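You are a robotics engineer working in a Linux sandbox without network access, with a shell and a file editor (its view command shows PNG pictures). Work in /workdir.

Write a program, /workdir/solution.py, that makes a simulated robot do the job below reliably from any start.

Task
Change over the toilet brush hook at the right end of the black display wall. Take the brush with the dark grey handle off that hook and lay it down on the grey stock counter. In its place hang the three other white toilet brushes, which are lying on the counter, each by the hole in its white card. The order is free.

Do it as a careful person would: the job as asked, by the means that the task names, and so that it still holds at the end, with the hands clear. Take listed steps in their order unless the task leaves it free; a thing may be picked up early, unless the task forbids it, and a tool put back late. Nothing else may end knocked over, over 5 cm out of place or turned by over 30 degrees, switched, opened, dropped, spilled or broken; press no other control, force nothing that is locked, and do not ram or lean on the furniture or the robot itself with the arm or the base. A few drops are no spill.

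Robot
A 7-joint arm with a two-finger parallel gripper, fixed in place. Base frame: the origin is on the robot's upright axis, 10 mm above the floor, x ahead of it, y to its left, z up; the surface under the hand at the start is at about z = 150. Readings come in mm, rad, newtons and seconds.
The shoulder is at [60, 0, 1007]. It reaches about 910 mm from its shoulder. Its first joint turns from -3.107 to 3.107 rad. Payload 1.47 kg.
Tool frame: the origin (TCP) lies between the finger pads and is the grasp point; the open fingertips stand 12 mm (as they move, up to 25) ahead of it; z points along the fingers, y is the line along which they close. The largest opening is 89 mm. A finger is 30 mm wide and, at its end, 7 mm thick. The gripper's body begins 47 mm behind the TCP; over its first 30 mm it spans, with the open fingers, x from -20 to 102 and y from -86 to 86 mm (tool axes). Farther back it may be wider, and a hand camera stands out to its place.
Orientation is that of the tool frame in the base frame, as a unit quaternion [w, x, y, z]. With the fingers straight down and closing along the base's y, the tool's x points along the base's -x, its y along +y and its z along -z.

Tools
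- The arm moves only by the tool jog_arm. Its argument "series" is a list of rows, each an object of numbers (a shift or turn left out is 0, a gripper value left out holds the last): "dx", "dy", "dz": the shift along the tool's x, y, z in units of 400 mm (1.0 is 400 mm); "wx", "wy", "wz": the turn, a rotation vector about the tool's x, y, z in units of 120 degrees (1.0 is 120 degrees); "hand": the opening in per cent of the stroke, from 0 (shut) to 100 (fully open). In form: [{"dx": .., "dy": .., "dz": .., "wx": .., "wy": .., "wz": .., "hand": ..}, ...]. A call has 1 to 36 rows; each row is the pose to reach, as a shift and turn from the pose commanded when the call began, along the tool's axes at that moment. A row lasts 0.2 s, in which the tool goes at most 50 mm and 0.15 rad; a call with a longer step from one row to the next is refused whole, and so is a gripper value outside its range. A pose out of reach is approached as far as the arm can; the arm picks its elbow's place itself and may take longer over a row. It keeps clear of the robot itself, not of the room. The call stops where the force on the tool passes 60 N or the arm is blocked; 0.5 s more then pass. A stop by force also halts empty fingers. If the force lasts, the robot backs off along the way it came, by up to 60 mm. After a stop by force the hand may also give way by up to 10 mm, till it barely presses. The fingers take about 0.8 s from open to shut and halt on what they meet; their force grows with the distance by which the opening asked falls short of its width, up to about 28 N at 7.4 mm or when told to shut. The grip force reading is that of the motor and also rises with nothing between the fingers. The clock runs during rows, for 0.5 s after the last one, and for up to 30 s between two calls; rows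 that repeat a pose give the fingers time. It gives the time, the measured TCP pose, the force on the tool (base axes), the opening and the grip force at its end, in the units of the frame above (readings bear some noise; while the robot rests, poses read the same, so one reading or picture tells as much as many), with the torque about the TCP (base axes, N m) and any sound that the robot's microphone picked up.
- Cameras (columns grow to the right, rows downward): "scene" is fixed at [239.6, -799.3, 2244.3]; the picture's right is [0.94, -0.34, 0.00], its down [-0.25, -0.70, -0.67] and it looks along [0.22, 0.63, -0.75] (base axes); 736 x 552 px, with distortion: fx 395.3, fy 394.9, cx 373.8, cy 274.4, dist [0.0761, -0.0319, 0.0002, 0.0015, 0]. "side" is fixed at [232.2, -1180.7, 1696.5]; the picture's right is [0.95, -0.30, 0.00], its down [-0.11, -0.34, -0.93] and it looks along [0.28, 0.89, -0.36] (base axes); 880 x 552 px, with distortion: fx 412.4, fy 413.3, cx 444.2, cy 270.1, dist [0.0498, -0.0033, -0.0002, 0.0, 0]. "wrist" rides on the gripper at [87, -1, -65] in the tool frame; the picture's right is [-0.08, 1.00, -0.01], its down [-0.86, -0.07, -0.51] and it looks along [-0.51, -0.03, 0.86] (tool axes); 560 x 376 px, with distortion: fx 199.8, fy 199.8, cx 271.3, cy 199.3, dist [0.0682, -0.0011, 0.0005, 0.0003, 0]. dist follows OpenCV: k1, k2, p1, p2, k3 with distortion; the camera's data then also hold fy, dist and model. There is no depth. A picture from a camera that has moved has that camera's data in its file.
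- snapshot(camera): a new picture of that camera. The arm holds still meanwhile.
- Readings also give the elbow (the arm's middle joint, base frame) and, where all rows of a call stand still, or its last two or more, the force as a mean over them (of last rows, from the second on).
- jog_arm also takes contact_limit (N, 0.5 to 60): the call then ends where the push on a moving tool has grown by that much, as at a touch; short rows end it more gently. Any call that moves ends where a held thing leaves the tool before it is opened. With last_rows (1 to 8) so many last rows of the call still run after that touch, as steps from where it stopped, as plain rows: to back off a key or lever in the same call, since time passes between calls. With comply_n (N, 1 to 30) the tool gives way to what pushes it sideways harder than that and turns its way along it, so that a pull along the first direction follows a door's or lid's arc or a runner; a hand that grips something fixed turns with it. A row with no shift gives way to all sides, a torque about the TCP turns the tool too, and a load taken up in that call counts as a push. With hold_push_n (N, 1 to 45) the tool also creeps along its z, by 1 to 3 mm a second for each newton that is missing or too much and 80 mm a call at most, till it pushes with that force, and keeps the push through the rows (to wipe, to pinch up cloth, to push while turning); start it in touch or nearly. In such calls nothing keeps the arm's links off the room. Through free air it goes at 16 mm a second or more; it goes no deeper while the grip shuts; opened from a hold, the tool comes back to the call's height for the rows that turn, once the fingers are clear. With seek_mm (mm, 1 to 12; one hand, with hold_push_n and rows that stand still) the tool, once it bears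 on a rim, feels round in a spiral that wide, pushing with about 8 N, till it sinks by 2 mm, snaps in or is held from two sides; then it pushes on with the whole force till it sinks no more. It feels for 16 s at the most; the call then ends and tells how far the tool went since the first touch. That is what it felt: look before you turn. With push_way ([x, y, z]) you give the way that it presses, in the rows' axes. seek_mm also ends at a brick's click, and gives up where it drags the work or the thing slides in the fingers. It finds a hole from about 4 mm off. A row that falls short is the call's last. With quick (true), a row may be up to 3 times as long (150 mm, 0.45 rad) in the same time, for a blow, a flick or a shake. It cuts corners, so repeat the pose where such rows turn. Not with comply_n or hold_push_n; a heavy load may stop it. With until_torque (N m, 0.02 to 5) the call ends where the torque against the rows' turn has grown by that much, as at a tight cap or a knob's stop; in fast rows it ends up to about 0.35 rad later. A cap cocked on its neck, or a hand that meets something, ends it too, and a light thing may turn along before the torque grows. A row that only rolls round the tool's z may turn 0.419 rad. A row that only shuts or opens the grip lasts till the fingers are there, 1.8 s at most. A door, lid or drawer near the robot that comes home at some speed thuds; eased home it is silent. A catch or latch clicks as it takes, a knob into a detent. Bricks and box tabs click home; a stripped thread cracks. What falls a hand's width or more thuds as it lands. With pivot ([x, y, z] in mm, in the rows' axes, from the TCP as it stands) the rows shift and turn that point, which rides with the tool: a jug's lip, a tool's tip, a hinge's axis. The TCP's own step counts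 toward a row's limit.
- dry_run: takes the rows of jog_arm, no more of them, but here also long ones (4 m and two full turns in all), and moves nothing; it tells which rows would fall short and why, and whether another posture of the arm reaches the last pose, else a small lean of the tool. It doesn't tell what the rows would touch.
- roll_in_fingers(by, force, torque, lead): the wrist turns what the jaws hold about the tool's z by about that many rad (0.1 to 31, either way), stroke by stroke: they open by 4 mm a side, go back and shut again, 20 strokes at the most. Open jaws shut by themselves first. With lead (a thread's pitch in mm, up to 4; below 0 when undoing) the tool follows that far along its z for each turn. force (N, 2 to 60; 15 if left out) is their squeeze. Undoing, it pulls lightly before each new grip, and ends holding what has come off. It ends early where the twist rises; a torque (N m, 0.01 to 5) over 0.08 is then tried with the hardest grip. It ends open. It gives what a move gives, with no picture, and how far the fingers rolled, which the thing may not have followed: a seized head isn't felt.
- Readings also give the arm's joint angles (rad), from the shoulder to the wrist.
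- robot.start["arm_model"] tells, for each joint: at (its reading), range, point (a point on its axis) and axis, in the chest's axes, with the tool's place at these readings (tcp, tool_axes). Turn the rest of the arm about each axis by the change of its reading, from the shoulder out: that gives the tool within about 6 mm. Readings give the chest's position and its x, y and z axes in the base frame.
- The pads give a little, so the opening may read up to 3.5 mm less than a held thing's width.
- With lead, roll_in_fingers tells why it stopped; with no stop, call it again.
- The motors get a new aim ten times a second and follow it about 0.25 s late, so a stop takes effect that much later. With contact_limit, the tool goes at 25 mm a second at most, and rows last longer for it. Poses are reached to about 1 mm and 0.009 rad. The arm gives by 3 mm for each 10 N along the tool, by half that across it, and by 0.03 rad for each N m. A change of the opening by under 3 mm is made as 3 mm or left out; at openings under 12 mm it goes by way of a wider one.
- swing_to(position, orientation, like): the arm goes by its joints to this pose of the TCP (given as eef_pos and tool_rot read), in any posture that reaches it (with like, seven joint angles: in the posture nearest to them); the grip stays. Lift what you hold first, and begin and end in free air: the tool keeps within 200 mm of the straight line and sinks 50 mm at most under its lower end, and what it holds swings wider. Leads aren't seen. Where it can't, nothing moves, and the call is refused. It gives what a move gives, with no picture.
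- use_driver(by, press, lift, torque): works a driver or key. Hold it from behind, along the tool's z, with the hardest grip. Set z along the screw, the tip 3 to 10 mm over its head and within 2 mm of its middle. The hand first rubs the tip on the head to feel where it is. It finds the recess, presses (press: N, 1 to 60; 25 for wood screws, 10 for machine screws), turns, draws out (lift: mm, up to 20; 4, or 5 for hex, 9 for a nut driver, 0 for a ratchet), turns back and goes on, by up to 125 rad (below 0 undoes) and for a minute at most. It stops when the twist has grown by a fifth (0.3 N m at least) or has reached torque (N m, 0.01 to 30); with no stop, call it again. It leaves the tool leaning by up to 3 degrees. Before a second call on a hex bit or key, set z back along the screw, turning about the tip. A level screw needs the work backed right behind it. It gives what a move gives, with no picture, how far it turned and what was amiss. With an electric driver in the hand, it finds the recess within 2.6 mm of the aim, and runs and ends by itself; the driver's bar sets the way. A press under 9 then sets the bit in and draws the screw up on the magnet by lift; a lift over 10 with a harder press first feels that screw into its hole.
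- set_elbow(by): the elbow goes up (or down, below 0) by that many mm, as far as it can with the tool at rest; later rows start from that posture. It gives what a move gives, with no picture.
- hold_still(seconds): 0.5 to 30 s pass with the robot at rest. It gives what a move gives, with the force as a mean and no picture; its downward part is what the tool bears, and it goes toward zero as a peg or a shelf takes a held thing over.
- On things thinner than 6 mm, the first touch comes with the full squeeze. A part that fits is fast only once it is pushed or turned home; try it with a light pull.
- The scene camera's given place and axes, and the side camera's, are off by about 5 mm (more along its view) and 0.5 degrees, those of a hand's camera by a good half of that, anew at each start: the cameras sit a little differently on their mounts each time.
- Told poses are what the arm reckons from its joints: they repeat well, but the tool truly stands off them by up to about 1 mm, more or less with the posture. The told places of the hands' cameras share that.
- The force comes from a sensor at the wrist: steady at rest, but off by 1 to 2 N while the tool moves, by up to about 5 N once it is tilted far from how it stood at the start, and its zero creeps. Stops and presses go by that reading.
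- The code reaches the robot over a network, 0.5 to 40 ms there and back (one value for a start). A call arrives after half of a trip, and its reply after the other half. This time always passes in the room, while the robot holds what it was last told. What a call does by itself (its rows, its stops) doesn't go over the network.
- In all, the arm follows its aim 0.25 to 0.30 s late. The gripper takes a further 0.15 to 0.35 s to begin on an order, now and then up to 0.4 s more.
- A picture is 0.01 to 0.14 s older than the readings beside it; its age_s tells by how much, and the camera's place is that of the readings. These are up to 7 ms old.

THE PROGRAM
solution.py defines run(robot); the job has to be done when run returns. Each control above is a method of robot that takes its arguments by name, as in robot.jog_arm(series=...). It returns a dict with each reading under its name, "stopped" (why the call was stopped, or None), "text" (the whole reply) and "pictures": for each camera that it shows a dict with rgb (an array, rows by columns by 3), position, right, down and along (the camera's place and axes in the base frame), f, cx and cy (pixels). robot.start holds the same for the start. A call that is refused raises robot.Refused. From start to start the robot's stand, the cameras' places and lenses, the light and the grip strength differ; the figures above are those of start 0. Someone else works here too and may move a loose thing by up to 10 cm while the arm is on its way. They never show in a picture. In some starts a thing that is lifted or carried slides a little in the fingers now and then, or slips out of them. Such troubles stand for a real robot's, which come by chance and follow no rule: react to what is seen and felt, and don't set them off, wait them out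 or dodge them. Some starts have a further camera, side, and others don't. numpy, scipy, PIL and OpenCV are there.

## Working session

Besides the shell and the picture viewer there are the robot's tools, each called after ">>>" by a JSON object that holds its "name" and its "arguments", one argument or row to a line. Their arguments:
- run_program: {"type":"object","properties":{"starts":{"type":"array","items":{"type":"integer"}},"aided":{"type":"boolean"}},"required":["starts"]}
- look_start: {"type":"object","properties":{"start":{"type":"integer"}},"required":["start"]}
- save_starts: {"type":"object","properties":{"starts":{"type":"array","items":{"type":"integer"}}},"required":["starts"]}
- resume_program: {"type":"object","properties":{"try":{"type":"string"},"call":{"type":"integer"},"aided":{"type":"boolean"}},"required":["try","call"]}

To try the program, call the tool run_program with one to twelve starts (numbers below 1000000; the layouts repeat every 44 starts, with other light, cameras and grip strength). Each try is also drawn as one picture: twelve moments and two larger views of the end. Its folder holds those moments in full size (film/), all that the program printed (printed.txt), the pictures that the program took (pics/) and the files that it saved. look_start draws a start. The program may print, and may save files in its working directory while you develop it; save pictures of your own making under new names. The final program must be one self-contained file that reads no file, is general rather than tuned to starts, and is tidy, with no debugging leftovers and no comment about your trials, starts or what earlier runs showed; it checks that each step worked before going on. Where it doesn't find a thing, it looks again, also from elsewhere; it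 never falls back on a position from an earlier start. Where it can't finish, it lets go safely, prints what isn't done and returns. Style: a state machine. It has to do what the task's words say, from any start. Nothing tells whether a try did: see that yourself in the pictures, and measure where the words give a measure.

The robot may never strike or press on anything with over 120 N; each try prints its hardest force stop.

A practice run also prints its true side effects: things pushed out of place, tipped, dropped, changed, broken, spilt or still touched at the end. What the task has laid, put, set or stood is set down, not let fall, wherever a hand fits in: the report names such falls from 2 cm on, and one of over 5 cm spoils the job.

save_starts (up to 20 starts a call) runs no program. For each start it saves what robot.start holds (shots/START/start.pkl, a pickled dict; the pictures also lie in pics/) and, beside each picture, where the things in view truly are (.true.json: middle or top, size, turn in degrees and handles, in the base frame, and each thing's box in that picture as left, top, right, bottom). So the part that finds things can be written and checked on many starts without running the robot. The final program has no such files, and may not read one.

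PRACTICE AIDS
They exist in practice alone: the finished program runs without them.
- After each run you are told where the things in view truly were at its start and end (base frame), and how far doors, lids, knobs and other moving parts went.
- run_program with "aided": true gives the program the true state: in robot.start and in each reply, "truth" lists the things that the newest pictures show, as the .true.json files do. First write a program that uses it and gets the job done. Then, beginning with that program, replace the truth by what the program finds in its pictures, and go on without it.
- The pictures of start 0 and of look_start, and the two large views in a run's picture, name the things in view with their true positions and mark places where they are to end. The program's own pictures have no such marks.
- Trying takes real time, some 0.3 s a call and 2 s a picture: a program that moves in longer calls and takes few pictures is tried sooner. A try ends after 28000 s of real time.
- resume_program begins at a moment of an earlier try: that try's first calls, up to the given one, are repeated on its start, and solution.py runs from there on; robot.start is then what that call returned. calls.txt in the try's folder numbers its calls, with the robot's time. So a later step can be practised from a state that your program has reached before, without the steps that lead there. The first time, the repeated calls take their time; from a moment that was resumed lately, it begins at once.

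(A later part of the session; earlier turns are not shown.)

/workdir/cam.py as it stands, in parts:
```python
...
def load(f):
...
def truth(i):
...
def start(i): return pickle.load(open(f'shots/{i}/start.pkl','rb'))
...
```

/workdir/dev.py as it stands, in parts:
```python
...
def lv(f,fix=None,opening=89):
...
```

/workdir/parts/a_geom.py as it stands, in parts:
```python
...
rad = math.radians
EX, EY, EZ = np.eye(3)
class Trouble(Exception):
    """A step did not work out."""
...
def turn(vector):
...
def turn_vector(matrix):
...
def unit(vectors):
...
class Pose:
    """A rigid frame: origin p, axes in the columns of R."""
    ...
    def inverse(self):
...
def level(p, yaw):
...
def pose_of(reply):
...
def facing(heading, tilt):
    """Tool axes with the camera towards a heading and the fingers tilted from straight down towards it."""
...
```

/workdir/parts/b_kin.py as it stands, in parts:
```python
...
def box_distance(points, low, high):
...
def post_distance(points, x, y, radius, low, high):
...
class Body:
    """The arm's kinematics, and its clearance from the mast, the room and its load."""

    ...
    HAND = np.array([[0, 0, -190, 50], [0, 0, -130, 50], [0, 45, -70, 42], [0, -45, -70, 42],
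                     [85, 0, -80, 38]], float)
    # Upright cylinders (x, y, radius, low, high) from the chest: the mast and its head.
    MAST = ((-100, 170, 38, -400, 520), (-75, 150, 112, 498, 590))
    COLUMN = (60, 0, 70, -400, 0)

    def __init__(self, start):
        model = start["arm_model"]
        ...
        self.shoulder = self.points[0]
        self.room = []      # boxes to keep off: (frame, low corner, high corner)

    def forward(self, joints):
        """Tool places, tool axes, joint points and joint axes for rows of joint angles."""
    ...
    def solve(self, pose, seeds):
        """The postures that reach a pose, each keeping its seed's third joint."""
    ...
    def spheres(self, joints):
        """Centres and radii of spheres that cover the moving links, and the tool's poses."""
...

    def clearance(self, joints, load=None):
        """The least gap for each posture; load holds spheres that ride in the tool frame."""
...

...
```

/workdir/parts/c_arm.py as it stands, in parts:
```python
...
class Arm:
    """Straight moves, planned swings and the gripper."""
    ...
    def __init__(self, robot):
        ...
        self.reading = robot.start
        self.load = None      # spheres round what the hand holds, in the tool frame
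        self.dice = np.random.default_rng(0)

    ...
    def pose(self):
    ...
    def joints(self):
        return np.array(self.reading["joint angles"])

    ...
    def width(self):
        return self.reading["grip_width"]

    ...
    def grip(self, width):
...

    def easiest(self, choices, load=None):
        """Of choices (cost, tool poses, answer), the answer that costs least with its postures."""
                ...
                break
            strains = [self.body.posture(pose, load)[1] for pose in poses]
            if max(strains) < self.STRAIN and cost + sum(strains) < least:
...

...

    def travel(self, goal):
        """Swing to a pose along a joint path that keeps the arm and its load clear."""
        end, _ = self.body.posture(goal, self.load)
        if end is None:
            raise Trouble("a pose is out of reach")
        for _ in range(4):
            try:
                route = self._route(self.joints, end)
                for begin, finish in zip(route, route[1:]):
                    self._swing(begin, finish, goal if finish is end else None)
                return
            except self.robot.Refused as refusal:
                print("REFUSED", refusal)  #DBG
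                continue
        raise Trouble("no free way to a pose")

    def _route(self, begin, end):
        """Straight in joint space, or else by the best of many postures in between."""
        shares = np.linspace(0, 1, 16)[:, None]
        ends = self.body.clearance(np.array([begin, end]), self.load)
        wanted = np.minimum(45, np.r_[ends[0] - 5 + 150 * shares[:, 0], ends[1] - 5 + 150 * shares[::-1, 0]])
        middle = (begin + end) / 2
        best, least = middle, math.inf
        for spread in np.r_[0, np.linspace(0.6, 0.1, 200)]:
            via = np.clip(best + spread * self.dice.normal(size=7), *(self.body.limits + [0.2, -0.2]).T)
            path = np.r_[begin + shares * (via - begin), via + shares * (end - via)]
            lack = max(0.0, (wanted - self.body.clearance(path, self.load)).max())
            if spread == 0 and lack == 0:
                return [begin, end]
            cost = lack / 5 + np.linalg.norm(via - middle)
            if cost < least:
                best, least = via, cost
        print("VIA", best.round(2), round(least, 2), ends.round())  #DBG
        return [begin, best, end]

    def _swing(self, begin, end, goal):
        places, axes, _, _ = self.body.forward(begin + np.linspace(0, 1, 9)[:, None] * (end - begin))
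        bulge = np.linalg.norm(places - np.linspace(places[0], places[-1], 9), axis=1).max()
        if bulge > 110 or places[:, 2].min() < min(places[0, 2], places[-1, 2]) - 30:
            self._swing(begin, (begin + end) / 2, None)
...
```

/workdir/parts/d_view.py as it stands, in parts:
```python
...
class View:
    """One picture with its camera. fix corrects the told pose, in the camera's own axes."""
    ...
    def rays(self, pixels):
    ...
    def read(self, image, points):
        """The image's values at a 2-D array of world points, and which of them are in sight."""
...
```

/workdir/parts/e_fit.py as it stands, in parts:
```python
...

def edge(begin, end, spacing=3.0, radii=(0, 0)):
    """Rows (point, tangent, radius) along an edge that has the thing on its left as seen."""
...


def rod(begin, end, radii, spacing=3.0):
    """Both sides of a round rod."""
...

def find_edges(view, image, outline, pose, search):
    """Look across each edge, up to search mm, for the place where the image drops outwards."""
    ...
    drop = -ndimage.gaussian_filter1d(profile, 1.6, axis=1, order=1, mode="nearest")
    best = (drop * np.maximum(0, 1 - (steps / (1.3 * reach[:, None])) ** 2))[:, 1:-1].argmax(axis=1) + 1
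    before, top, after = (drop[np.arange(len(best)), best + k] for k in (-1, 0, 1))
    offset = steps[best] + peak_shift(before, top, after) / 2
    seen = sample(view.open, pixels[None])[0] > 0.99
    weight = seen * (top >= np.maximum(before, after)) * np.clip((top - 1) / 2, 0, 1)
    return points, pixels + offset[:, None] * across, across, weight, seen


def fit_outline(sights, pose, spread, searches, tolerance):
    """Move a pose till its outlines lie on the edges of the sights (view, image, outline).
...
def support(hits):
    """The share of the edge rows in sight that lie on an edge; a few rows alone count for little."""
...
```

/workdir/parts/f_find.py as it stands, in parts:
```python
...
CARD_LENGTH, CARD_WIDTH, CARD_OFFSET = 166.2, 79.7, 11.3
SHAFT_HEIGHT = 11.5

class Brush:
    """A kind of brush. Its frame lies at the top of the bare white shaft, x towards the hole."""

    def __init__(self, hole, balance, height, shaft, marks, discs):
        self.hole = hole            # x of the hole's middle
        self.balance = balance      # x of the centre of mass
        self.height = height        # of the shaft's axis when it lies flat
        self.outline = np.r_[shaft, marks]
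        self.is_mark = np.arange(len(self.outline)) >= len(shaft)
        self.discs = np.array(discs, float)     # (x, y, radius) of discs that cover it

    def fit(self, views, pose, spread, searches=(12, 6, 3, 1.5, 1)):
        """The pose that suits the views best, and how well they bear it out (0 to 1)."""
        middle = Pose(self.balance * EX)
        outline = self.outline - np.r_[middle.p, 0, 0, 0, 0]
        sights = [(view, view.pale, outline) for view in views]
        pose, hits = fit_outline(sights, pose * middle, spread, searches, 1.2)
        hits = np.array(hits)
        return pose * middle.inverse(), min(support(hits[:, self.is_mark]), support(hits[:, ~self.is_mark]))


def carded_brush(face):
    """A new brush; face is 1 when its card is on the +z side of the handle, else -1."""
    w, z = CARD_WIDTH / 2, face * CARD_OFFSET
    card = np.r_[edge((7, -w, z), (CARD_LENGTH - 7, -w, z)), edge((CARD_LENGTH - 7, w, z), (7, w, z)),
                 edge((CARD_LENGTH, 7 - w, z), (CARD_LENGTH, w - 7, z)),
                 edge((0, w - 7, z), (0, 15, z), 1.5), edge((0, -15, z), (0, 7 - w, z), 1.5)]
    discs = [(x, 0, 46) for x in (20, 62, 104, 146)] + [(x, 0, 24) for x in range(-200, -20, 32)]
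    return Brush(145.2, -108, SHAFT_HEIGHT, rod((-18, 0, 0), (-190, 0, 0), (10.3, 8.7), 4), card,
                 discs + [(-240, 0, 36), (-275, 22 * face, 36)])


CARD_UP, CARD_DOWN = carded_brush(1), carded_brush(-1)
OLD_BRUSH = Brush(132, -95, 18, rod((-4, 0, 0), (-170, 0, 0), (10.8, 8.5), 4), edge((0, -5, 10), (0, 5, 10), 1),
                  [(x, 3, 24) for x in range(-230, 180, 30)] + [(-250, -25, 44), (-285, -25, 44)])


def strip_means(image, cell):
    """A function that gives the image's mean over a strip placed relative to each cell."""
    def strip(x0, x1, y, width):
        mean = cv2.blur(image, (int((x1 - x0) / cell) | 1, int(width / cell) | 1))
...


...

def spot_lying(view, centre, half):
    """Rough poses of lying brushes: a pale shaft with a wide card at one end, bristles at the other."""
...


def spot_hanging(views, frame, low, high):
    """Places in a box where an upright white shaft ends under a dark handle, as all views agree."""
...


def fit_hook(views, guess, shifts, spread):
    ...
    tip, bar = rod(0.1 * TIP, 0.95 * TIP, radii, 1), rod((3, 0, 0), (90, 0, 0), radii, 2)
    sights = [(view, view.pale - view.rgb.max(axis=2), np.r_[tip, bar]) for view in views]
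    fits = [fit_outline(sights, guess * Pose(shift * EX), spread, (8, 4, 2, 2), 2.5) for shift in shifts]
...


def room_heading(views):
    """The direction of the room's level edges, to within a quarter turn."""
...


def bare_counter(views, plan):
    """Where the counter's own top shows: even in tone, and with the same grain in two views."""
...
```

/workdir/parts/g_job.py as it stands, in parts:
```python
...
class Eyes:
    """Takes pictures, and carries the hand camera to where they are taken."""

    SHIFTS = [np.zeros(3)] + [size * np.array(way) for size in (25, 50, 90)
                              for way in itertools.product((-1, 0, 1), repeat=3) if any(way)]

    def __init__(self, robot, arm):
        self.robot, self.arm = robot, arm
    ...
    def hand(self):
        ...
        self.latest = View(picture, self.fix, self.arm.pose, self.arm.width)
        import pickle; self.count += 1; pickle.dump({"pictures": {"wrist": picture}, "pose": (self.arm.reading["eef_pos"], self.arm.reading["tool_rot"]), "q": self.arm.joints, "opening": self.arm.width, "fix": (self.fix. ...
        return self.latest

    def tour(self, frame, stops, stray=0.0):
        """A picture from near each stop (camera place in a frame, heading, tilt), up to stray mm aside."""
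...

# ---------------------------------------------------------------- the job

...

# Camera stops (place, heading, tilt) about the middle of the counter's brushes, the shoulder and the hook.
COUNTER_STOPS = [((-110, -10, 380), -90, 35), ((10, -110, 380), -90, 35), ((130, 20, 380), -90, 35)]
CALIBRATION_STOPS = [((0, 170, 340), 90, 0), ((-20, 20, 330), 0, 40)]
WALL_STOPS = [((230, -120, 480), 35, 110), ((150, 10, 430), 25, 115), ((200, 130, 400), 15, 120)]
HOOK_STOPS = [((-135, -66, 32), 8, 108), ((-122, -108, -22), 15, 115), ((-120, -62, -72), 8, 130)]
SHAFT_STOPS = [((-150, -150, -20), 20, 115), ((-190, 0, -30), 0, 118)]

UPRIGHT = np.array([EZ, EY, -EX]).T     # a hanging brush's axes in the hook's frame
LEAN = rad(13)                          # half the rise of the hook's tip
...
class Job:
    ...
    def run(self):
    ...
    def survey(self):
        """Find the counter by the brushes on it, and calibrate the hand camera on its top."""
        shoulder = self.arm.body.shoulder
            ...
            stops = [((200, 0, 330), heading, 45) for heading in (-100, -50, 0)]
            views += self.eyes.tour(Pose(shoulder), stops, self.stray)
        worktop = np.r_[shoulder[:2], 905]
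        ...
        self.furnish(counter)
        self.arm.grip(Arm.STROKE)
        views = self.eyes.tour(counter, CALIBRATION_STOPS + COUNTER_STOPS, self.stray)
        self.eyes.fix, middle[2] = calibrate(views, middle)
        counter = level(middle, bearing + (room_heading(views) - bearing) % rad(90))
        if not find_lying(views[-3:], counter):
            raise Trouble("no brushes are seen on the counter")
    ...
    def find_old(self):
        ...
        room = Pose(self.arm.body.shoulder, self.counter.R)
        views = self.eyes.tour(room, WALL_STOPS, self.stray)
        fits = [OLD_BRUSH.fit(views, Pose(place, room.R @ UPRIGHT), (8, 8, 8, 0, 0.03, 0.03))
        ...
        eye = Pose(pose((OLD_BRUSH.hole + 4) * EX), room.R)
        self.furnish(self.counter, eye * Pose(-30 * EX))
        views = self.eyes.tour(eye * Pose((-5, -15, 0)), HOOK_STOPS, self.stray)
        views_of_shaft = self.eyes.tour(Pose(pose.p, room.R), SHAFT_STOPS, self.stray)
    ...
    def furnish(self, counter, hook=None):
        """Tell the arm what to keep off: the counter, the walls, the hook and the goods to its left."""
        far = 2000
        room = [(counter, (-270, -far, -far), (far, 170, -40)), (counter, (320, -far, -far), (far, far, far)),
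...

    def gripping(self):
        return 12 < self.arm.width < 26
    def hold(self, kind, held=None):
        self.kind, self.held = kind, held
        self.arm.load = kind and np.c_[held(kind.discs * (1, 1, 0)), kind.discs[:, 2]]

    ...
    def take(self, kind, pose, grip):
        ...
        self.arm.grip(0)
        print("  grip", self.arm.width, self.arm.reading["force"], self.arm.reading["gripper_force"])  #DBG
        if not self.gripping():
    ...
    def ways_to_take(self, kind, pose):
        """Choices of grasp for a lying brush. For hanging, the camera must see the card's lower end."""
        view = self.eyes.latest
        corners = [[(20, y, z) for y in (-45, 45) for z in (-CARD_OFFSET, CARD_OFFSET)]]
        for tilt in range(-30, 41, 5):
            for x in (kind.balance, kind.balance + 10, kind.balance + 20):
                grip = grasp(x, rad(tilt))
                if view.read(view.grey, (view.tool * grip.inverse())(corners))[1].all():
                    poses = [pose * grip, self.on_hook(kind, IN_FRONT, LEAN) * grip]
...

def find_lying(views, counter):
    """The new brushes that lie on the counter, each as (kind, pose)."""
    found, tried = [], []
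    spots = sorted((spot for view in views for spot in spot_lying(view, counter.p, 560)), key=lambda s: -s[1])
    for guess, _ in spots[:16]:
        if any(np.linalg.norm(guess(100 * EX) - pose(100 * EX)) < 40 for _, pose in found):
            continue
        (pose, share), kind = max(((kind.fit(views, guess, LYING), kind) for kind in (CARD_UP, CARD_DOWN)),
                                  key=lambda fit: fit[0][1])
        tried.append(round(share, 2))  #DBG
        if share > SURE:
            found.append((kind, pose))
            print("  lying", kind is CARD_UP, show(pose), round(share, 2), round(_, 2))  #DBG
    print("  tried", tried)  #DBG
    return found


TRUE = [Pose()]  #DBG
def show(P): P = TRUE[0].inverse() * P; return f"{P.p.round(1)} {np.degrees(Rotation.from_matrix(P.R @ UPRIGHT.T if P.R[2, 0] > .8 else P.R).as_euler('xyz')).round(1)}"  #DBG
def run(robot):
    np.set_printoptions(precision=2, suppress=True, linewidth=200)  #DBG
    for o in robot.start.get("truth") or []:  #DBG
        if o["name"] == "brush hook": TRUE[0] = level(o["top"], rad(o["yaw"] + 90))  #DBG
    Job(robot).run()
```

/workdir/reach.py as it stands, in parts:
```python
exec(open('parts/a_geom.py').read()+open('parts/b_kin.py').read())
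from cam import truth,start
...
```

View /workdir/v/a.png

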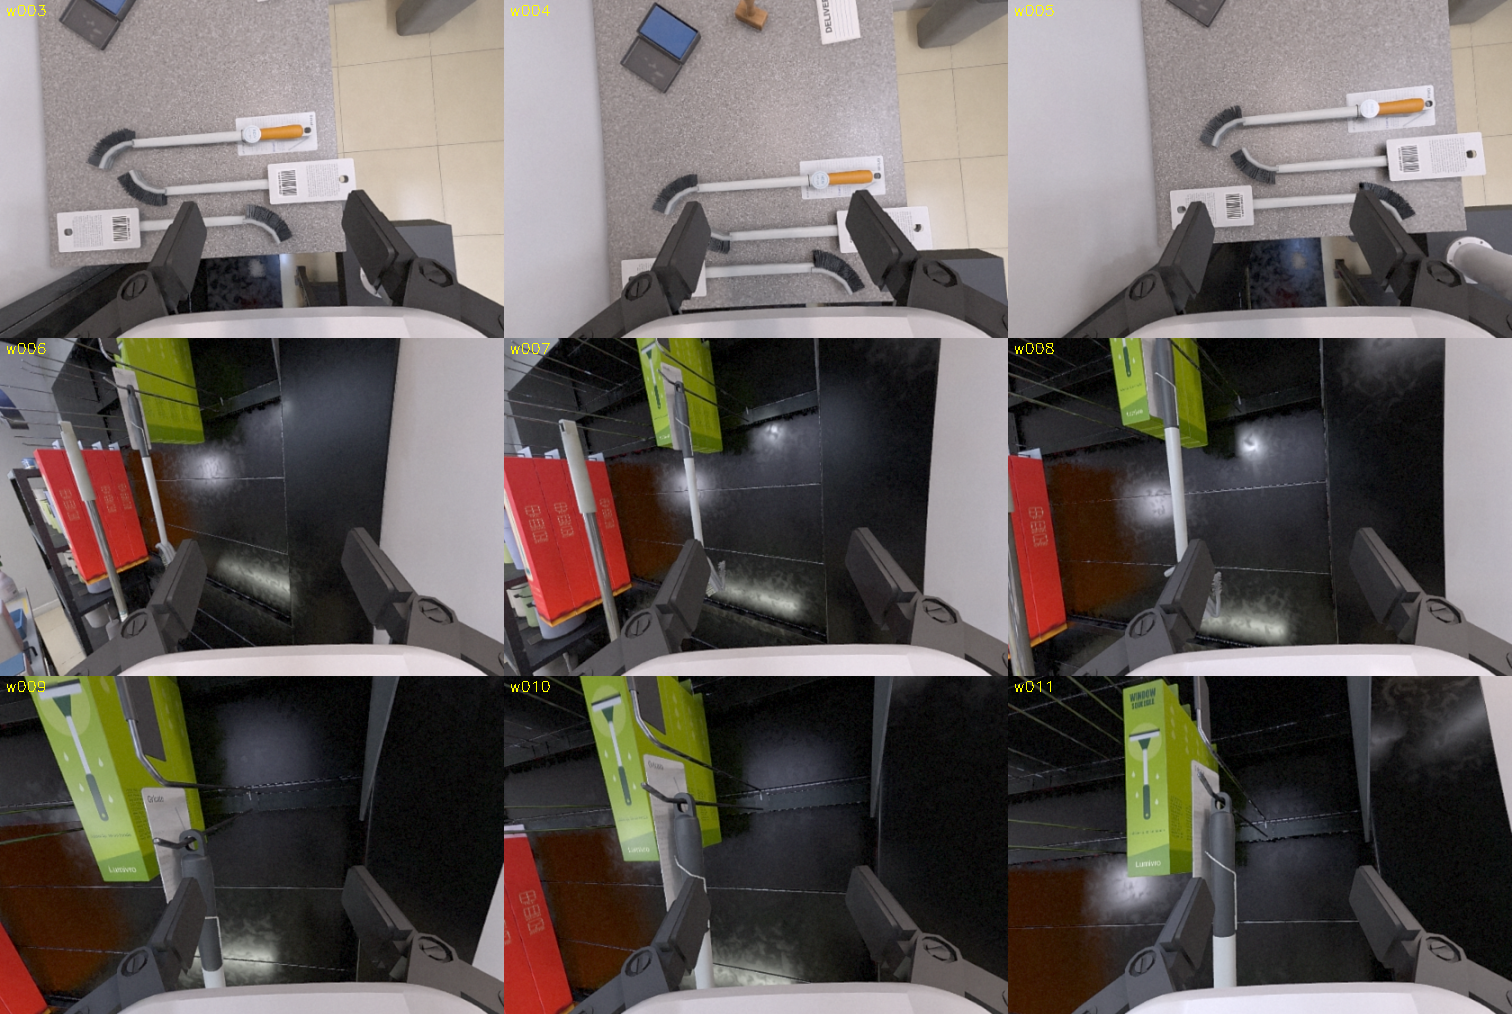

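```bash
cd /workdir; sed -n 71,86p runs/010_start28/printed.txt | cut -c1-220; python3 - <<'E'
exec(open('dev.py').read())
for k in range(1,14): print(k,pickle.load(open(f'runs/010_start28/w{k:03d}.pkl','rb'))['q'])
b=Body(start(28)); print(b.limits.T); print(b.forward(np.zeros(7))[2][0]-b.shoulder, b.forward(np.zeros(7))[0]-b.shoulder)
E
sed -n 20,30p runs/010_start28/calls.txt | cut -c1-250
```

```text
  pic 13
old [-109.7    3.5 -141.4] [1.1 3.3 0. ] 0.67 eye [-101.8    0.9   -5.7] [0. 0. 0.] hook [-232.8    1.6   -3. ] [-0. -0.  0.] 0.23
FIND_OLD: the hook's tip is not seen
== FIND_OLD 70.1
VIA [-0.68 -0.1   1.33  2.96 -0.53  1.2   0.57] 11.82 [65. 81.]
  swing 1.6 s dq 0.88 qerr 0.48 perr [  2.2 130.  219.8] the arm was blocked; the commanded pose is now the measured one
FIND_OLD: a swing was stopped: the arm was blocked; the commanded pose is now the measured one
== FIND_OLD 73.1
VIA [-2.11 -0.13 -0.83  1.99  0.79  2.05  0.28] 2.1 [ 3. 89.]
  swing 2.4 s dq 0.7 qerr 0.01 perr [0.6 1.5 0.4] None
  swing 1.6 s dq 0.7 qerr 0.02 perr [0.1 1.2 0. ] None
  swing 3.0 s dq 1.4 qerr 0.05 perr [ 0.2 -0.8 -0.9] None
  swing 2.3 s dq 0.76 qerr 0.09 perr [ 0.3 -0.1 -0.3] None
  swing 1.7 s dq 0.76 qerr 0.05 perr [-0.7 -0.   0.2] None
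  pic 14
VIA [-1.24 -1.82  0.79  2.6   2.19  1.97 -0.97] 22.8 [88. 64.]
1 [-0.28  0.06 -0.2   1.36  0.01  1.72 -2.04]
2 [-1.55 -0.47  0.55  2.15  0.92  1.14 -1.3 ]
3 [-0.02 -0.48 -0.29  2.02 -0.72  1.42  1.32]
4 [-0.39  0.06 -0.15  1.53 -0.54  1.26  1.13]
5 [-0.21  0.23  0.    1.29 -0.6   1.5   1.37]
6 [-1.62 -0.89  0.25  2.38  2.19  2.   -1.33]
7 [ 1.4  -1.67 -0.31  2.61 -1.92  0.69  1.14]
8 [ 0.61 -1.15 -0.04  2.6  -2.57  0.51  2.42]
9 [ 0.73 -0.28  0.03  1.39 -1.42  0.59  1.19]
10 [ 1.09 -0.5  -0.28  1.68 -1.96  0.49  1.6 ]
11 [ 0.82 -0.45  0.01  1.83 -2.38  0.8   2.08]
12 [ 1.08 -0.75 -0.31  2.15 -2.41  0.53  2.06]
13 [ 1.09 -0.38  0.06  2.02 -2.11  1.23  1.86]
[[-3.05 -2.02 -3.05 -0.05 -3.05 -1.66 -3.05]
 [ 3.05  2.06  3.05  3.16  3.05  3.11  3.05]]
[[   0.      0.      0.  ]
 [   0.      0.      0.  ]
 [   0.02    0.    293.05]
 [  52.53   -0.06  292.96]
 [ -25.01   -0.03  635.47]
 [ -25.01   -0.03  635.47]
 [-100.98    0.04  732.49]] [[-100.98    0.06  882.29]]
20 34.3 s swing_to
21 34.4 s snapshot
22 36.5 s swing_to
23 38.3 s swing_to
24 42.7 s swing_to
25 45.0 s swing_to
26 47.7 s swing_to
27 47.7 s snapshot
28 49.9 s swing_to
29 49.9 s snapshot
30 53.0 s swing_to
```

```bash
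cd /workdir; cat > t10.py <<'E'
exec(open('dev.py').read())
O,H,th=truth(28); F=Pose(O,H); TRUE[0]=F
vs=[lv(f'runs/010_start28/w{k:03d}.pkl') for k in range(6,14)]
fix=Pose(*pickle.load(open('fix28.pkl','rb')))
vs+=[lv(f'runs/006_start28/h{k}.pkl',fix) for k in range(3)]+[lv('runs/006_start28/g0.pkl',fix,50)]
P=F*Pose((-110,2.5,-141),turn(rad(1)*EX)@UPRIGHT)
for v in vs:
    o=rod((-4,0,0),(-184,0,0),(10,10),20.1); n=len(o)//2
    pts,found,across,w,seen=find_edges(v,v.pale,o,P,5)
    r=v.rays(found); c=P(o[:,:3])-v.pose.p; ax=P.R[:,0]; nn=unit(np.cross(r,ax)); d=(nn*c).sum(1)
    d[w<.3]=np.nan; a,b=d[:n],d[n:][::-1]; e=F.inverse()(v.pose.p)
    print(round(math.degrees(math.atan2(-e[1],-110-e[0]))),'r',np.abs(a-b)/2,'c',(a+b)/2)
E
python3 t10.py
```

```text
66 r [nan nan nan nan nan nan nan nan nan nan] c [nan nan nan nan nan nan nan nan nan nan]
47 r [  nan   nan   nan 12.99   nan   nan   nan   nan   nan   nan] c [  nan   nan   nan -0.04   nan   nan   nan   nan   nan   nan]
42 r [10.09   nan   nan   nan   nan  8.71   nan  8.64   nan   nan] c [1.32  nan  nan  nan  nan 2.31  nan 2.82  nan  nan]
31 r [nan nan nan nan nan nan nan nan nan nan] c [nan nan nan nan nan nan nan nan nan nan]
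39 r [nan nan nan nan nan nan nan nan nan nan] c [nan nan nan nan nan nan nan nan nan nan]
24 r [10.9  nan  nan  nan  nan  nan  nan  nan  nan  nan] c [1.57  nan  nan  nan  nan  nan  nan  nan  nan  nan]
44 r [9.85 9.59 9.52 9.38  nan  nan  nan  nan  nan  nan] c [1.69 2.02 1.99 2.34  nan  nan  nan  nan  nan  nan]
0 r [10.96 10.8    nan 10.57 10.23 10.09 10.01   nan   nan   nan] c [1.06 1.22  nan 1.36 1.4  1.56 1.62  nan  nan  nan]
38 r [10.3  nan 10.   nan  nan  nan  nan  nan  nan  nan] c [3.74  nan 3.97  nan  nan  nan  nan  nan  nan  nan]
9 r [11.18 10.95 10.67 10.39   nan   nan   nan   nan   nan   nan] c [0.84 1.13 1.19 1.23  nan  nan  nan  nan  nan  nan]
58 r [ nan 9.14  nan  nan  nan  nan  nan  nan  nan  nan] c [ nan 2.48  nan  nan  nan  nan  nan  nan  nan  nan]
-1 r [11.02 10.92 10.79   nan 10.37 10.08   nan   nan  9.44  9.33] c [0.89 0.89 1.04  nan 1.23 1.44  nan  nan 1.41 1.64]
```

```bash
cd /workdir; python3 - <<'E'
s=open('parts/e_fit.py').read()
a=s.index('def edge('); b=s.index('def find_edges')
s=s[:a]+'''def edge(begin, end, spacing=3.0, radii=(0, 0), flat=0.0):
    """Rows (point, tangent, radius, flattening in z) along an edge that has the thing on its left as seen."""
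    begin, end = np.array(begin, float), np.array(end, float)
    count = int(np.linalg.norm(end - begin) / spacing) + 2
    return np.c_[np.linspace(begin, end, count), np.tile(unit(end - begin), (count, 1)),
                 np.linspace(*radii, count), np.full(count, flat)]


def rod(begin, end, radii, spacing=3.0, flat=0.0):
    """Both sides of a round or oval rod."""
    return np.r_[edge(begin, end, spacing, radii, flat), edge(end, begin, spacing, radii[::-1], flat)]


def silhouette(outline, eye):
    """Where an outline's edges lie when seen from eye, and their outward directions."""
    points, tangents, radii, flat = np.split(outline, (3, 6, 7), axis=1)
    sight = eye - points
    sight -= tangents * (sight * tangents).sum(axis=1, keepdims=True)
    outward = np.cross(tangents, unit(sight))
    radii = radii * (1 - flat * outward[:, 2:] ** 2)
    share = np.minimum(radii / np.linalg.norm(sight, axis=1, keepdims=True), 0.9)
    return points + radii * (share * unit(sight) + np.sqrt(1 - share ** 2) * outward), outward


'''+s[b:]
s=s.replace('''    best = (drop * np.maximum(0, 1 - (steps / (1.3 * reach[:, None])) ** 2))[:, 1:-1].argmax(axis=1) + 1
''','''    crests = np.maximum(drop, 0) * (drop == ndimage.maximum_filter1d(drop, 3, axis=1))
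    crests = (crests * np.maximum(0, 1 - (steps / (1.3 * reach[:, None])) ** 2))[:, 1:-1]
    best = crests.argmax(axis=1) + 1
''').replace('seen * (top >= np.maximum(before, after)) *','seen * crests.any(axis=1) *')
open('parts/e_fit.py','w').write(s)
s=open('parts/f_find.py').read()
a=s.index('class Brush:'); b=s.index('def strip_means')
s=s[:a]+'''class Brush:
    """A kind of brush. Its frame lies at the top of the bare white shaft, x towards the hole."""

    def __init__(self, hole, balance, height, parts, discs):
        self.hole = hole            # x of the hole's middle
        self.balance = balance      # x of the centre of mass
        self.height = height        # of the shaft's axis when it lies flat
        self.parts = parts          # outlines, each of which has to be seen
        self.discs = np.array(discs, float)     # (x, y, radius) of discs that cover it

    def fit(self, views, pose, spread, searches=(12, 6, 3, 1.5, 1)):
        """The pose that suits the views best, and how well they bear it out (0 to 1)."""
        middle = Pose(self.balance * EX)
        outline = np.concatenate(self.parts)
        outline[:, 0] -= self.balance
        sights = [(view, view.pale, outline) for view in views]
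        pose, hits = fit_outline(sights, pose * middle, spread, searches, 1.2)
        hits = np.split(np.array(hits), np.cumsum([len(part) for part in self.parts])[:-1], axis=1)
        self.shares = [round(support(part), 2) for part in hits]  #DBG
        return pose * middle.inverse(), min(map(support, hits))


def carded_brush(face):
    """A new brush; face is 1 when its card is on the +z side of the handle, else -1."""
    w, z = CARD_WIDTH / 2, face * CARD_OFFSET
    shaft = rod((-18, 0, 0), (-190, 0, 0), (10.3, 8.7), 4)
    rim = np.r_[edge((7, -w, z), (CARD_LENGTH - 7, -w, z)), edge((CARD_LENGTH - 7, w, z), (7, w, z)),
                edge((CARD_LENGTH, 7 - w, z), (CARD_LENGTH, w - 7, z))]
    lower_edge = np.r_[edge((0, w - 7, z), (0, 15, z), 1.5), edge((0, -15, z), (0, 7 - w, z), 1.5)]
    discs = [(x, 0, 46) for x in (20, 62, 104, 146)] + [(x, 0, 24) for x in range(-200, -20, 32)]
    return Brush(145.2, -108, SHAFT_HEIGHT, [shaft, rim, lower_edge], discs + [(-240, 0, 36), (-275, 22 * face, 36)])


CARD_UP, CARD_DOWN = carded_brush(1), carded_brush(-1)
OLD_BRUSH = Brush(132, -95, 18,
                  [rod((-4, 0, 0), (-180, 0, 0), (11.1, 9.3), 4, 0.18), edge((0, -5, 8.5), (0, 5, 8.5), 0.7)],
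                  [(x, 3, 24) for x in range(-230, 180, 30)] + [(-250, -25, 44), (-285, -25, 44)])


'''+s[b:]
s=s.replace('view.pale - view.rgb.max(axis=2)','view.pale - 1.5 * view.rgb.max(axis=2)')
open('parts/f_find.py','w').write(s)
E
python3 t10.py; cat > t11.py <<'E'
exec(open('dev.py').read())
O,H,th=truth(28); F=Pose(O,H); TRUE[0]=F
W=lambda *ks:[lv(f'runs/010_start28/w{k:03d}.pkl') for k in ks]
P=F*Pose((-105,8,-135),UPRIGHT)
for ks in (6,7,8),(6,7),(12,13),(9,10,11,12,13):
    p,s=OLD_BRUSH.fit(W(*ks),P,(8,8,8,0,.03,.03)); print(ks,show(p),OLD_BRUSH.shares)
eye=Pose(p(136*EX),F.R); print(show(eye))
for sh in range(-10,-140,-10):
    h,s=fit_hook(W(9,10,11),eye,[sh],(8,2,3,.003,.003,.003)); print(sh,show(h),round(s,2))
E
python3 t11.py
```

```text
66 r [8.78  nan  nan  nan  nan  nan  nan  nan  nan  nan] c [4.69  nan  nan  nan  nan  nan  nan  nan  nan  nan]
47 r [ 9.67  8.96 12.68 12.99  9.76  8.7   8.81  8.68   nan   nan] c [ 3.39  3.6  -0.16 -0.04  2.78  4.15  4.22  4.38   nan   nan]
42 r [10.09  9.93  9.77  9.51  9.09  8.71  8.63  8.64   nan   nan] c [1.32 1.56 1.88 2.06 2.17 2.31 2.62 2.82  nan  nan]
31 r [nan nan nan nan nan nan nan nan nan nan] c [nan nan nan nan nan nan nan nan nan nan]
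39 r [nan nan nan nan nan nan nan nan nan nan] c [nan nan nan nan nan nan nan nan nan nan]
24 r [10.9  nan  nan  nan  nan  nan  nan  nan  nan  nan] c [1.57  nan  nan  nan  nan  nan  nan  nan  nan  nan]
44 r [9.85 9.59 9.52 9.38  nan  nan  nan  nan  nan  nan] c [1.69 2.02 1.99 2.34  nan  nan  nan  nan  nan  nan]
0 r [10.96 10.8  10.59 10.57 10.23 10.09 10.01  9.66  9.49  9.35] c [1.06 1.22 1.14 1.36 1.4  1.56 1.62 1.62 1.83 1.94]
38 r [10.3  10.23 10.    9.78   nan   nan   nan   nan   nan   nan] c [3.74 3.99 3.97 3.95  nan  nan  nan  nan  nan  nan]
9 r [11.18 10.95 10.67 10.39   nan   nan   nan   nan   nan   nan] c [0.84 1.13 1.19 1.23  nan  nan  nan  nan  nan  nan]
58 r [9.08 9.14  nan  nan  nan  nan  nan  nan  nan  nan] c [2.31 2.48  nan  nan  nan  nan  nan  nan  nan  nan]
-1 r [11.02 10.92 10.79 10.49 10.37 10.08  9.92  9.28  9.44  9.33] c [0.89 0.89 1.04 1.06 1.23 1.44 1.35 1.08 1.41 1.64]
(6, 7, 8) [-114.8    0.1 -142. ] [1.  1.1 0. ] [0.91, 0.64]
(6, 7) [-114.6    1.8 -140.8] [1.1 0.7 0. ] [0.9, 0.47]
(12, 13) [-111.4    3.5 -140.8] [1.2 0.1 0. ] [0.98, 0.94]
(9, 10, 11, 12, 13) [-111.5    3.6 -140.5] [1.2 0.2 0. ] [0.96, 0.96]
[-111.     0.6   -4.5] [0. 0. 0.]
-10 [-132.8   -0.1   -3.7] [-0.   0.1  0. ] 0.98
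-20 [-132.8   -0.1   -3.7] [-0.   0.1  0. ] 0.98
-30 [-132.8   -0.2   -3.7] [-0.   0.1  0. ] 0.98
-40 [-156.    -0.7   -3.6] [0.  0.1 0.1] 0.23
-50 [-161.1   -0.6   -3.6] [0.  0.1 0. ] 0.17
-60 [-171.    -0.4   -3.6] [-0.  0. -0.] 0.12
-70 [-186.2   -0.9   -3.6] [0.  0.1 0.1] 0.21
-80 [-194.3   -0.5   -3.5] [-0.   0.1 -0. ] 0.16
-90 [-208.6   -0.3   -3.5] [-0.   0.1 -0. ] 0.17
-100 [-215.5   -0.6   -3.5] [0. 0. 0.] 0.23
-110 [-215.7    0.5   -2.7] [-0.  0. -0.] 0.23
-120 [-231.1    1.7   -2.8] [ 0. -0. -0.] 0.0
-130 [-241.1    1.6   -2.9] [ 0. -0.  0.] 0.0
```

```bash
cd /workdir; python3 - <<'E'
s=open('parts/b_kin.py').read()
s=s.replace('''                     [85, 0, -80, 38]], float)''','''                     [85, 0, -80, 38], [0, 0, -8, 38]], float)''')
s=s.replace('''        self.room = []      # boxes to keep off: (frame, low corner, high corner)
''','''        self.walls = []     # boxes to keep off always: (frame, low corner, high corner)
        self.goods = []     # boxes that the hand works in, and keeps off while it roams
        self.load = np.zeros((0, 4))    # spheres round what the hand holds, in the tool frame
''')
a=s.index('    def clearance(');
s=s[:a]+'''    def clearance(self, joints, roaming):
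        """The least gap for each posture; the load and the goods count while roaming."""
        centres, radii, place, R = self.spheres(joints)
        if roaming:
            centres = np.concatenate([centres, place[:, None] + self.load[:, :3] @ R.transpose(0, 2, 1)], axis=1)
            radii = np.r_[radii, self.load[:, 3]]
        apart = np.linalg.norm(centres[:, 11:, None] - centres[:, None, :6], axis=-1) - radii[:6]
        gaps = [apart.min(axis=2) - radii[11:], post_distance(centres[:, 7:] - self.chest, *self.COLUMN) - radii[7:]]
        gaps += [post_distance(centres - self.chest, *post) - radii for post in self.MAST]
        gaps += [box_distance(frame.inverse()(centres), low, high) - radii
                 for frame, low, high in self.walls + (self.goods if roaming else [])]
        return np.min([gap.min(axis=1) for gap in gaps], axis=0)

    def strain(self, joints):
        """How awkward each posture is: near joint ends, stretched, folded up or nearly singular."""
        margin = np.minimum(joints - self.limits[:, 0], self.limits[:, 1] - joints).min(axis=1)
        wrist = self.forward(joints)[2][:, 4] - self.shoulder
        excess = [(0.4 - margin) / 0.15, (np.linalg.norm(wrist, axis=1) - 615) / 14, (joints[:, 3] - 2.4) / 0.15,
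                  (170 - np.linalg.norm(wrist[:, :2], axis=1)) / 50, (0.5 - joints[:, 5]) / 0.2]
        return 0.3 * joints[:, 2] ** 2 + (np.maximum(excess, 0) ** 2).sum(axis=0)

    def posture(self, pose, roaming=False):
        """The best elbow-up posture for a pose and its cost; (None, inf) when out of reach."""
        wrist = pose(self.WRIST) - self.shoulder
        bearing = math.atan2(wrist[1], wrist[0])
        seeds = [[bearing - 0.8 * twist, 0.0, twist, 1.7, roll, 1.3, spin] for twist in np.linspace(-1.2, 1.2, 9)
                 for roll, spin in ((0, -1.6), (0, 1.6), (-1.7, 1.5), (1.7, -1.5))]
        found = self.solve(pose, seeds)
        found = found[found[:, 5] > 0.15]
        if not len(found):
            return None, math.inf
        costs = self.strain(found) + (np.maximum(0, 45 - self.clearance(found, roaming)) / 15) ** 2
        return found[costs.argmin()], float(costs.min())
'''
s=s.replace('''    COLUMN = (60, 0, 70, -400, 0)
''','''    COLUMN = (60, 0, 70, -400, 0)
    WRIST = (0, 0, -247)
''')
open('parts/b_kin.py','w').write(s)

s=open('parts/c_arm.py').read()
s=s.replace('''        self.load = None      # spheres round what the hand holds, in the tool frame
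''','')
s=s.replace('def easiest(self, choices, load=None):','def easiest(self, choices, roaming=False):').replace('self.body.posture(pose, load)[1]','self.body.posture(pose, roaming)[1]')
a=s.index('    def travel('); b=s.index('    def _swing(')
s=s[:a]+'''    def travel(self, goal):
        """Swing to a pose along a joint path that keeps the arm and its load clear."""
        end, _ = self.body.posture(goal, roaming=True)
        if end is None:
            raise Trouble("a pose is out of reach")
        for bends in (0, 1, 2, 1, 2, 3):
            route = self._route(self.joints, end, bends)
            if route is None:
                continue
            try:
                for leg in range(bends + 1):
                    self._swing(route[leg], route[leg + 1], goal if leg == bends else None)
                return
            except self.robot.Refused as refusal:
                print("REFUSED", refusal)  #DBG
                continue
        raise Trouble("there is no free way to a pose")

    def _route(self, begin, end, bends):
        """A short, clear path of straight legs in joint space with so many bends, or None."""
        shares = np.linspace(0, 1, 37)
        ends = self.body.clearance(np.array([begin, end]), True)
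        wanted = np.minimum(45, np.minimum(ends[0] + 120 * shares, ends[1] + 120 * shares[::-1]))
        blend = np.maximum(0, 1 - np.abs(shares[:, None] * (bends + 1) - np.arange(bends + 2)))
        best = np.linspace(begin, end, bends + 2)
        for spread in np.geomspace(0.6, 0.05, 14) if bends else ():
            routes = np.tile(best, (60, 1, 1))
            routes[1:, 1:-1] += spread * self.dice.normal(size=(59, bends, 7))
            paths = (blend @ routes).reshape(-1, 7)
            lack = np.maximum(0, wanted - self.body.clearance(paths, True).reshape(len(routes), -1))
            costs = (lack.max(axis=1) / 10 + lack.mean(axis=1) / 2
                     + self.body.strain(paths).reshape(len(routes), -1).mean(axis=1)
                     + np.sqrt((bends + 1) * (np.diff(routes, axis=1) ** 2).sum(axis=(1, 2))))
            best = routes[costs.argmin()]
        lack = (wanted - self.body.clearance(blend @ best, True)).max()
        if bends: print("VIA", bends, "lack", round(lack), "off", np.abs(best - np.linspace(begin, end, bends + 2)).max().round(2), ends.round())  #DBG
        return best if lack < 12 else None

'''+s[b:]
open('parts/c_arm.py','w').write(s)

s=open('parts/g_job.py').read()
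a=s.index('    SHIFTS ='); b=s.index('    def __init__(self, robot, arm)')
s=s[:a]+'''    SHIFTS = [np.zeros(3)] + [size * way for size in (-90, -50, -20, 20, 50, 90) for way in np.eye(3)]
    TURNS = list(itertools.product((0, -10, 10, -20, 20), repeat=2))

'''+s[b:]
a=s.index('    def tour('); b=s.index('# ---------------------------------------------------------------- the job')
s=s[:a]+'''    def would_see(self, points):
        """Whether all these points, given in the tool frame, are in the hand camera's sight."""
        return self.latest.read(self.latest.grey, self.latest.tool([points]))[1].all()

    def tour(self, frame, stops, subject, stray):
        """Pictures of the subject's points from near each stop (camera place, heading, tilt) in a frame."""
        views = []
        for place, heading, tilt in stops:
            place = place + self.arm.dice.uniform(-stray, stray, 3)
            choices = []
            for left, up in self.TURNS:
                R = frame.R @ facing(rad(heading + left), rad(tilt + up))
                for shift in self.SHIFTS:
                    pose = Pose(frame(place + shift) - R @ self.mount, R)
                    if self.would_see(pose.inverse()(frame(subject))):
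                        pose.note = (shift, left, up)  #DBG
                        choices.append((np.linalg.norm(shift) / 25 + math.hypot(left, up) / 20, [pose], pose))
            pose = self.arm.easiest(choices, roaming=True)
            if not pose or pose.note[0].any() or any(pose.note[1:]): print("  stop changed", place, pose and pose.note)  #DBG
            if pose:
                self.arm.travel(pose)
                views.append(self.hand())
        if len(views) < min(2, len(stops)):
            raise Trouble("the camera cannot be brought into place")
        return views


'''+s[b:]
a=s.index('# Camera stops'); b=s.index('UPRIGHT =')
s=s[:a]+'''# Tours of the hand camera: its stops (place, heading, tilt), and points that it has to see.
# They are laid out round the middle of the counter's brushes, the hook's bend and the old brush's shaft.
CALIBRATION_TOUR = [((-40, 20, 330), 0, 40), ((0, 150, 340), 90, 0)], [(0, 0, 0)]
COUNTER_TOUR = [((-110, 60, 380), -90, 35), ((0, -70, 380), -90, 35), ((100, 90, 380), -90, 35)], [(0, 0, 0)]
WALL_TOUR = [((-10, 220, 470), 75, 125), ((-80, 310, 400), 65, 130), ((-190, 230, 480), 50, 125)], [(0, 650, 650)]
HOOK_TOUR = ([((-150, -72, 34), 5, 108), ((-135, -120, -22), 10, 115), ((-150, -80, -80), 5, 125)],
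             [(-30, 10, 20), (40, 0, -10)])
SHAFT_TOUR = [((-170, -150, -20), 10, 115), ((-200, -20, -30), 0, 120)], [(0, 0, 20), (0, 0, -60)]

'''+s[b:]
s=s.replace('''            views += self.eyes.tour(Pose(shoulder), stops, self.stray)''','''            views += self.eyes.tour(Pose(shoulder), stops, [(200, 0, -100)], self.stray)''')
s=s.replace('''        self.arm.grip(Arm.STROKE)
        views = self.eyes.tour(counter, CALIBRATION_STOPS + COUNTER_STOPS, self.stray)
''','''        self.arm.grip(JAWS)
        views = self.eyes.tour(counter, *COUNTER_TOUR, self.stray)
        views += self.eyes.tour(counter, *CALIBRATION_TOUR, self.stray)
''').replace('find_lying(views[-3:], counter)','find_lying(views[:3], counter)')
s=s.replace('''        self.arm.grip(Arm.STROKE)
''','')
s=s.replace('self.eyes.tour(room, WALL_STOPS, self.stray)','self.eyes.tour(self.counter, *WALL_TOUR, self.stray)')
s=s.replace('self.eyes.tour(eye * Pose((-5, -15, 0)), HOOK_STOPS, self.stray)','self.eyes.tour(eye * Pose(-25 * EX), *HOOK_TOUR, self.stray / 2)').replace('eye * Pose(-30 * EX)','eye * Pose(-25 * EX)')
s=s.replace('SHAFT_STOPS','*SHAFT_TOUR').replace('COUNTER_STOPS','*COUNTER_TOUR').replace('HOOK_STOPS','*HOOK_TOUR')
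a=s.index('        far = 2000'); b=s.index('    def gripping')
s=s[:a]+'''        far, body = 2000, self.arm.body
        body.walls = [(counter, (330, -far, -far), (far, far, far)), (counter, (200, 170, -far), (far, far, far))]
        body.goods = [(counter, (-290, -far, -far), (far, 170, 40))]
        if hook:
            body.walls += [(hook, (85, 105, -90), (far, far, far)), (hook, (-60, 270, -far), (far, far, far)),
                           (hook, (-far, 40, -far), (-260, far, -500))]
            body.goods += [(hook, (-20, -60, -450), (far, 45, 150))]
        else:
            body.goods += [(counter, (-40, 560, 290), (far, far, far))]

'''+s[b:]
s=s.replace('''        self.arm.load = kind and np.c_[held(kind.discs * (1, 1, 0)), kind.discs[:, 2]]''','''        self.arm.body.load = np.c_[held(kind.discs * (1, 1, 0)), kind.discs[:, 2]] if kind else np.zeros((0, 4))''')
s=s.replace('''        view = self.eyes.latest
        corners = [[(20, y, z) for y in (-45, 45) for z in (-CARD_OFFSET, CARD_OFFSET)]]
''','''        corners = [(20, y, kind.parts[1][0, 2]) for y in (-45, 45)]
''').replace('''view.read(view.grey, (view.tool * grip.inverse())(corners))[1].all()''','''self.eyes.would_see(grip.inverse()(corners))''')
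a=s.index('def find_lying'); b=s.index('TRUE = [')
s=s[:a]+'''def find_lying(views, counter):
    """The new brushes that lie on the counter, each as (kind, pose)."""
    found = []
    tried = []  #DBG
    spots = sorted((spot for view in views for spot in spot_lying(view, counter.p, 560)), key=lambda s: -s[1])
    for guess, _ in spots[:16]:
        if any(np.all(np.abs(pose.inverse()(guess.p)) < (120, 20, 40)) for _, pose in found):
            continue
        kind = CARD_DOWN if handle_shows(views, guess) else CARD_UP
        pose, share = kind.fit(views, guess, LYING)
        tried.append(kind.shares)  #DBG
        if share > SURE:
            found.append((kind, pose))
            print("  lying", kind is CARD_UP, show(pose), kind.shares, round(_, 2))  #DBG
    print("  tried", [min(t) for t in tried])  #DBG
    return found


def handle_shows(views, pose):
    """Whether a lying brush has its coloured handle on top of its card."""
    card = pose([[(x, y, 5) for x in range(70, 125, 5)] for y in range(-20, 21, 2)])
    ratios = []
    for view in views:
        pale, seen = view.read(view.pale, card)
        if seen.all():
            ratios.append(pale.mean(axis=1).min() / (pale.mean(axis=1).max() + 1))
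    print("  handle", np.round(ratios, 2))  #DBG
    return bool(ratios) and np.median(ratios) < 0.6


'''+s[b:]
open('parts/g_job.py','w').write(s)
E
sed -i 's/OLD_BRUSH = Brush(132,/OLD_BRUSH = Brush(132.5,/' parts/f_find.py
cat > fake.py <<'E'
# offline motion check: kinematic robot, perception replaced by truth
exec(open('dev.py').read())
import io,contextlib,re
os.makedirs('/tmp/fk',exist_ok=True)
def quat(R): x,y,z,w=Rotation.from_matrix(R).as_quat(); return [w,x,y,z]
class Fake:
    class Refused(Exception): pass
    def __init__(s,i):
        s.start=start(i); O,H,th=truth(i); s.F=F=Pose(O,H); s.b=Body(s.start); s.q=np.array(s.start['joint angles']); s.w=89; s.t=0
        s.b.walls=[(F,(-368,-1800,-1700),(228,-484,-775)),(F,(100,-450,-2000),(500,2000,1000)),(F,(228,-2000,-2000),(500,2000,1000)),(F,(-900,40,-2000),(-400,1000,-505)),(F,(-45,105,-90),(200,200,400))]
        s.b.goods=[(F,(-150,-50,-450),(200,40,140)),(F,(-368,-1800,-1700),(228,-484,-725))]
        s.M=pose_of(s.start).inverse()*View(s.start['pictures']['wrist']).pose
        bs=sorted([F.inverse()(o['centre']) for o in th if 'curved' in o['name']],key=lambda c:-c[1])
        s.things=[[k,F*level((c[0],c[1]-5*sg,-738.5),rad(yaw))*Pose((67.5,0,0))] for c,yaw,k,sg in zip(bs,(0,180,180),(CARD_UP,CARD_UP,CARD_DOWN),(1,-1,1))]
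        s.things.append([OLD_BRUSH,F*Pose((-111,3,-141),UPRIGHT)]); s.held=None; s.minc=999; s.mins=999; s.maxs=0; s.fz=0; s.path=0
    def pose(s): p,R,_,_=s.b.forward(s.q); return Pose(p[0],R[0])
    def reply(s):
        P=s.pose(); s.t+=1
        if s.held: s.held[0][1]=P*s.held[1]
        return {'eef_pos':P.p,'tool_rot':quat(P.R),'joint angles':s.q,'grip_width':s.w,'stopped':None,'time':s.t,'force':[0,0,s.fz],'gripper_force':0}
    def hold_still(s,seconds): s.fz=0; return s.reply()
    def swing_to(s,position,orientation,like):
        q=np.array(like); path=np.linspace(s.q,q,20); s.b.load=s.job.arm.body.load; c=s.b.clearance(path,True).min(); s.path+=np.abs(q-s.q).max()
        if c<20: print('!swing clearance',round(c),s.job.state.name)
        s.mins=min(s.mins,c); s.q=q; return s.reply()
    def jog_arm(s,series,contact_limit=None):
        P=s.pose(); s.fz+=.5; last=Pose()
        for r in series:
            if 'hand' in r:
                s.w=r['hand']*.89; s.held=None
                if r['hand']==0: s.w=19; t=min(s.things,key=lambda t:np.linalg.norm(t[1](-100*EX)-P.p)); s.held=(t,P.inverse()*t[1])
            D=Pose(np.array([r.get(k,0) for k in('dx','dy','dz')])*400,turn(np.array([r.get(k,0) for k in('wx','wy','wz')])*rad(120)))
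            st=last.inverse()*D; last=D
            if np.linalg.norm(st.p)>50 or np.linalg.norm(turn_vector(st.R))>.15: raise s.Refused('step')
            q=s.b.solve(P*D,s.q)
            if not len(q): print('!jog unreachable',s.job.state.name); break
            s.q=q[0]; c=s.b.clearance(q,False)[0]; s.minc=min(s.minc,c); s.maxs=max(s.maxs,s.b.strain(q)[0])
            if contact_limit==2.5 and (P*D*s.held[1]).p[2]<s.F.p[2]-750+s.held[0][0].height: break
        return s.reply()
    def snapshot(s,camera):
        p=dict(s.start['pictures'][camera])
        if camera=='wrist':
            C=s.pose()*s.M; p.update(position=C.p,right=C.R[:,0],down=C.R[:,1],along=C.R[:,2])
        return {'pictures':{camera:p}}
def go(i):
    r=Fake(i); F=r.F; TRUE[0]=F; G=globals()
    G['calibrate']=lambda v,c:(Pose(),F.p[2]-750)
    G['room_heading']=lambda v:F.yaw%rad(90)
    G['spot_lying']=lambda v,c,h:[(t[1],.3) for t in r.things[:3]]
    G['find_lying']=lambda v,c:[tuple(t) for t in r.things[:3] if t[1].p[2]<1000]
    G['spot_hanging']=lambda vs,*a:[(r.things[3][1].p,1)] if all(v.read(v.grey,r.things[3][1]([[(-80,0,0),(80,0,0)]]))[1].all() for v in vs) else []
    G['fit_hook']=lambda *a:(F*Pose((-133,0,-3.7)),1)
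    def fit(k,views,pose,*a): k.shares=[]; return min((t[1] for t in r.things),key=lambda p:np.linalg.norm(p.p-pose.p)),1
    Brush.fit=fit
    def bare(views,plan):
        h=F.inverse()(plan); b=(h[...,0]>-362)&(h[...,0]<222)&(h[...,1]<-490)&(h[...,1]>-915)
        for k,p in r.things:
            if p.p[2]<940:
                for d in k.discs: b&=np.linalg.norm((plan-p(d*(1,1,0)))[...,:2],axis=2)>d[2]
        return b
    G['bare_counter']=bare
    out=io.StringIO(); t=time.time(); os.chdir('/tmp/fk')
    with contextlib.redirect_stdout(out): r.job=j=Job(r); j.run()
    os.chdir('/workdir')
    L=out.getvalue().splitlines(); open(f'/tmp/fk/log{i}.txt','w').write(out.getvalue())
    print(f'#{i} hung {len(j.hung)} swing {r.mins:.0f} jog {r.minc:.0f} strain {r.maxs:.1f} calls {r.t} pics {j.eyes.count} path {r.path:.0f} vias {sum(l.startswith("VIA") for l in L)} cpu {time.time()-t:.0f}',' '.join(l.split(']')[-1].strip()[:4] for l in L if l.startswith('  take')),flush=True)
    seen=set()
    for l in L:
        if re.match(r'[A-Z_]+:|!|VIA [23]|.*None$',l) and 'swing ' not in l[:9].replace('!swing','') and l not in seen and 'laid' not in l: print('    ',l); seen.add(l)
for i in map(int,sys.argv[1:]): go(i)
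E
export OMP_NUM_THREADS=1; python3 fake.py 28 21 > /tmp/a.txt 2>&1 & python3 fake.py 16 6; wait; cat /tmp/a.txt
```

```text
#16 hung 2 swing 0 jog 24 strain 4.4 calls 130 pics 74 path 57 vias 10 cpu 35 35 T 15 T -25 
Still running in the background as job /tmp/bash_jobs.1000/baa4ebb66a2e (pid 2704).
```

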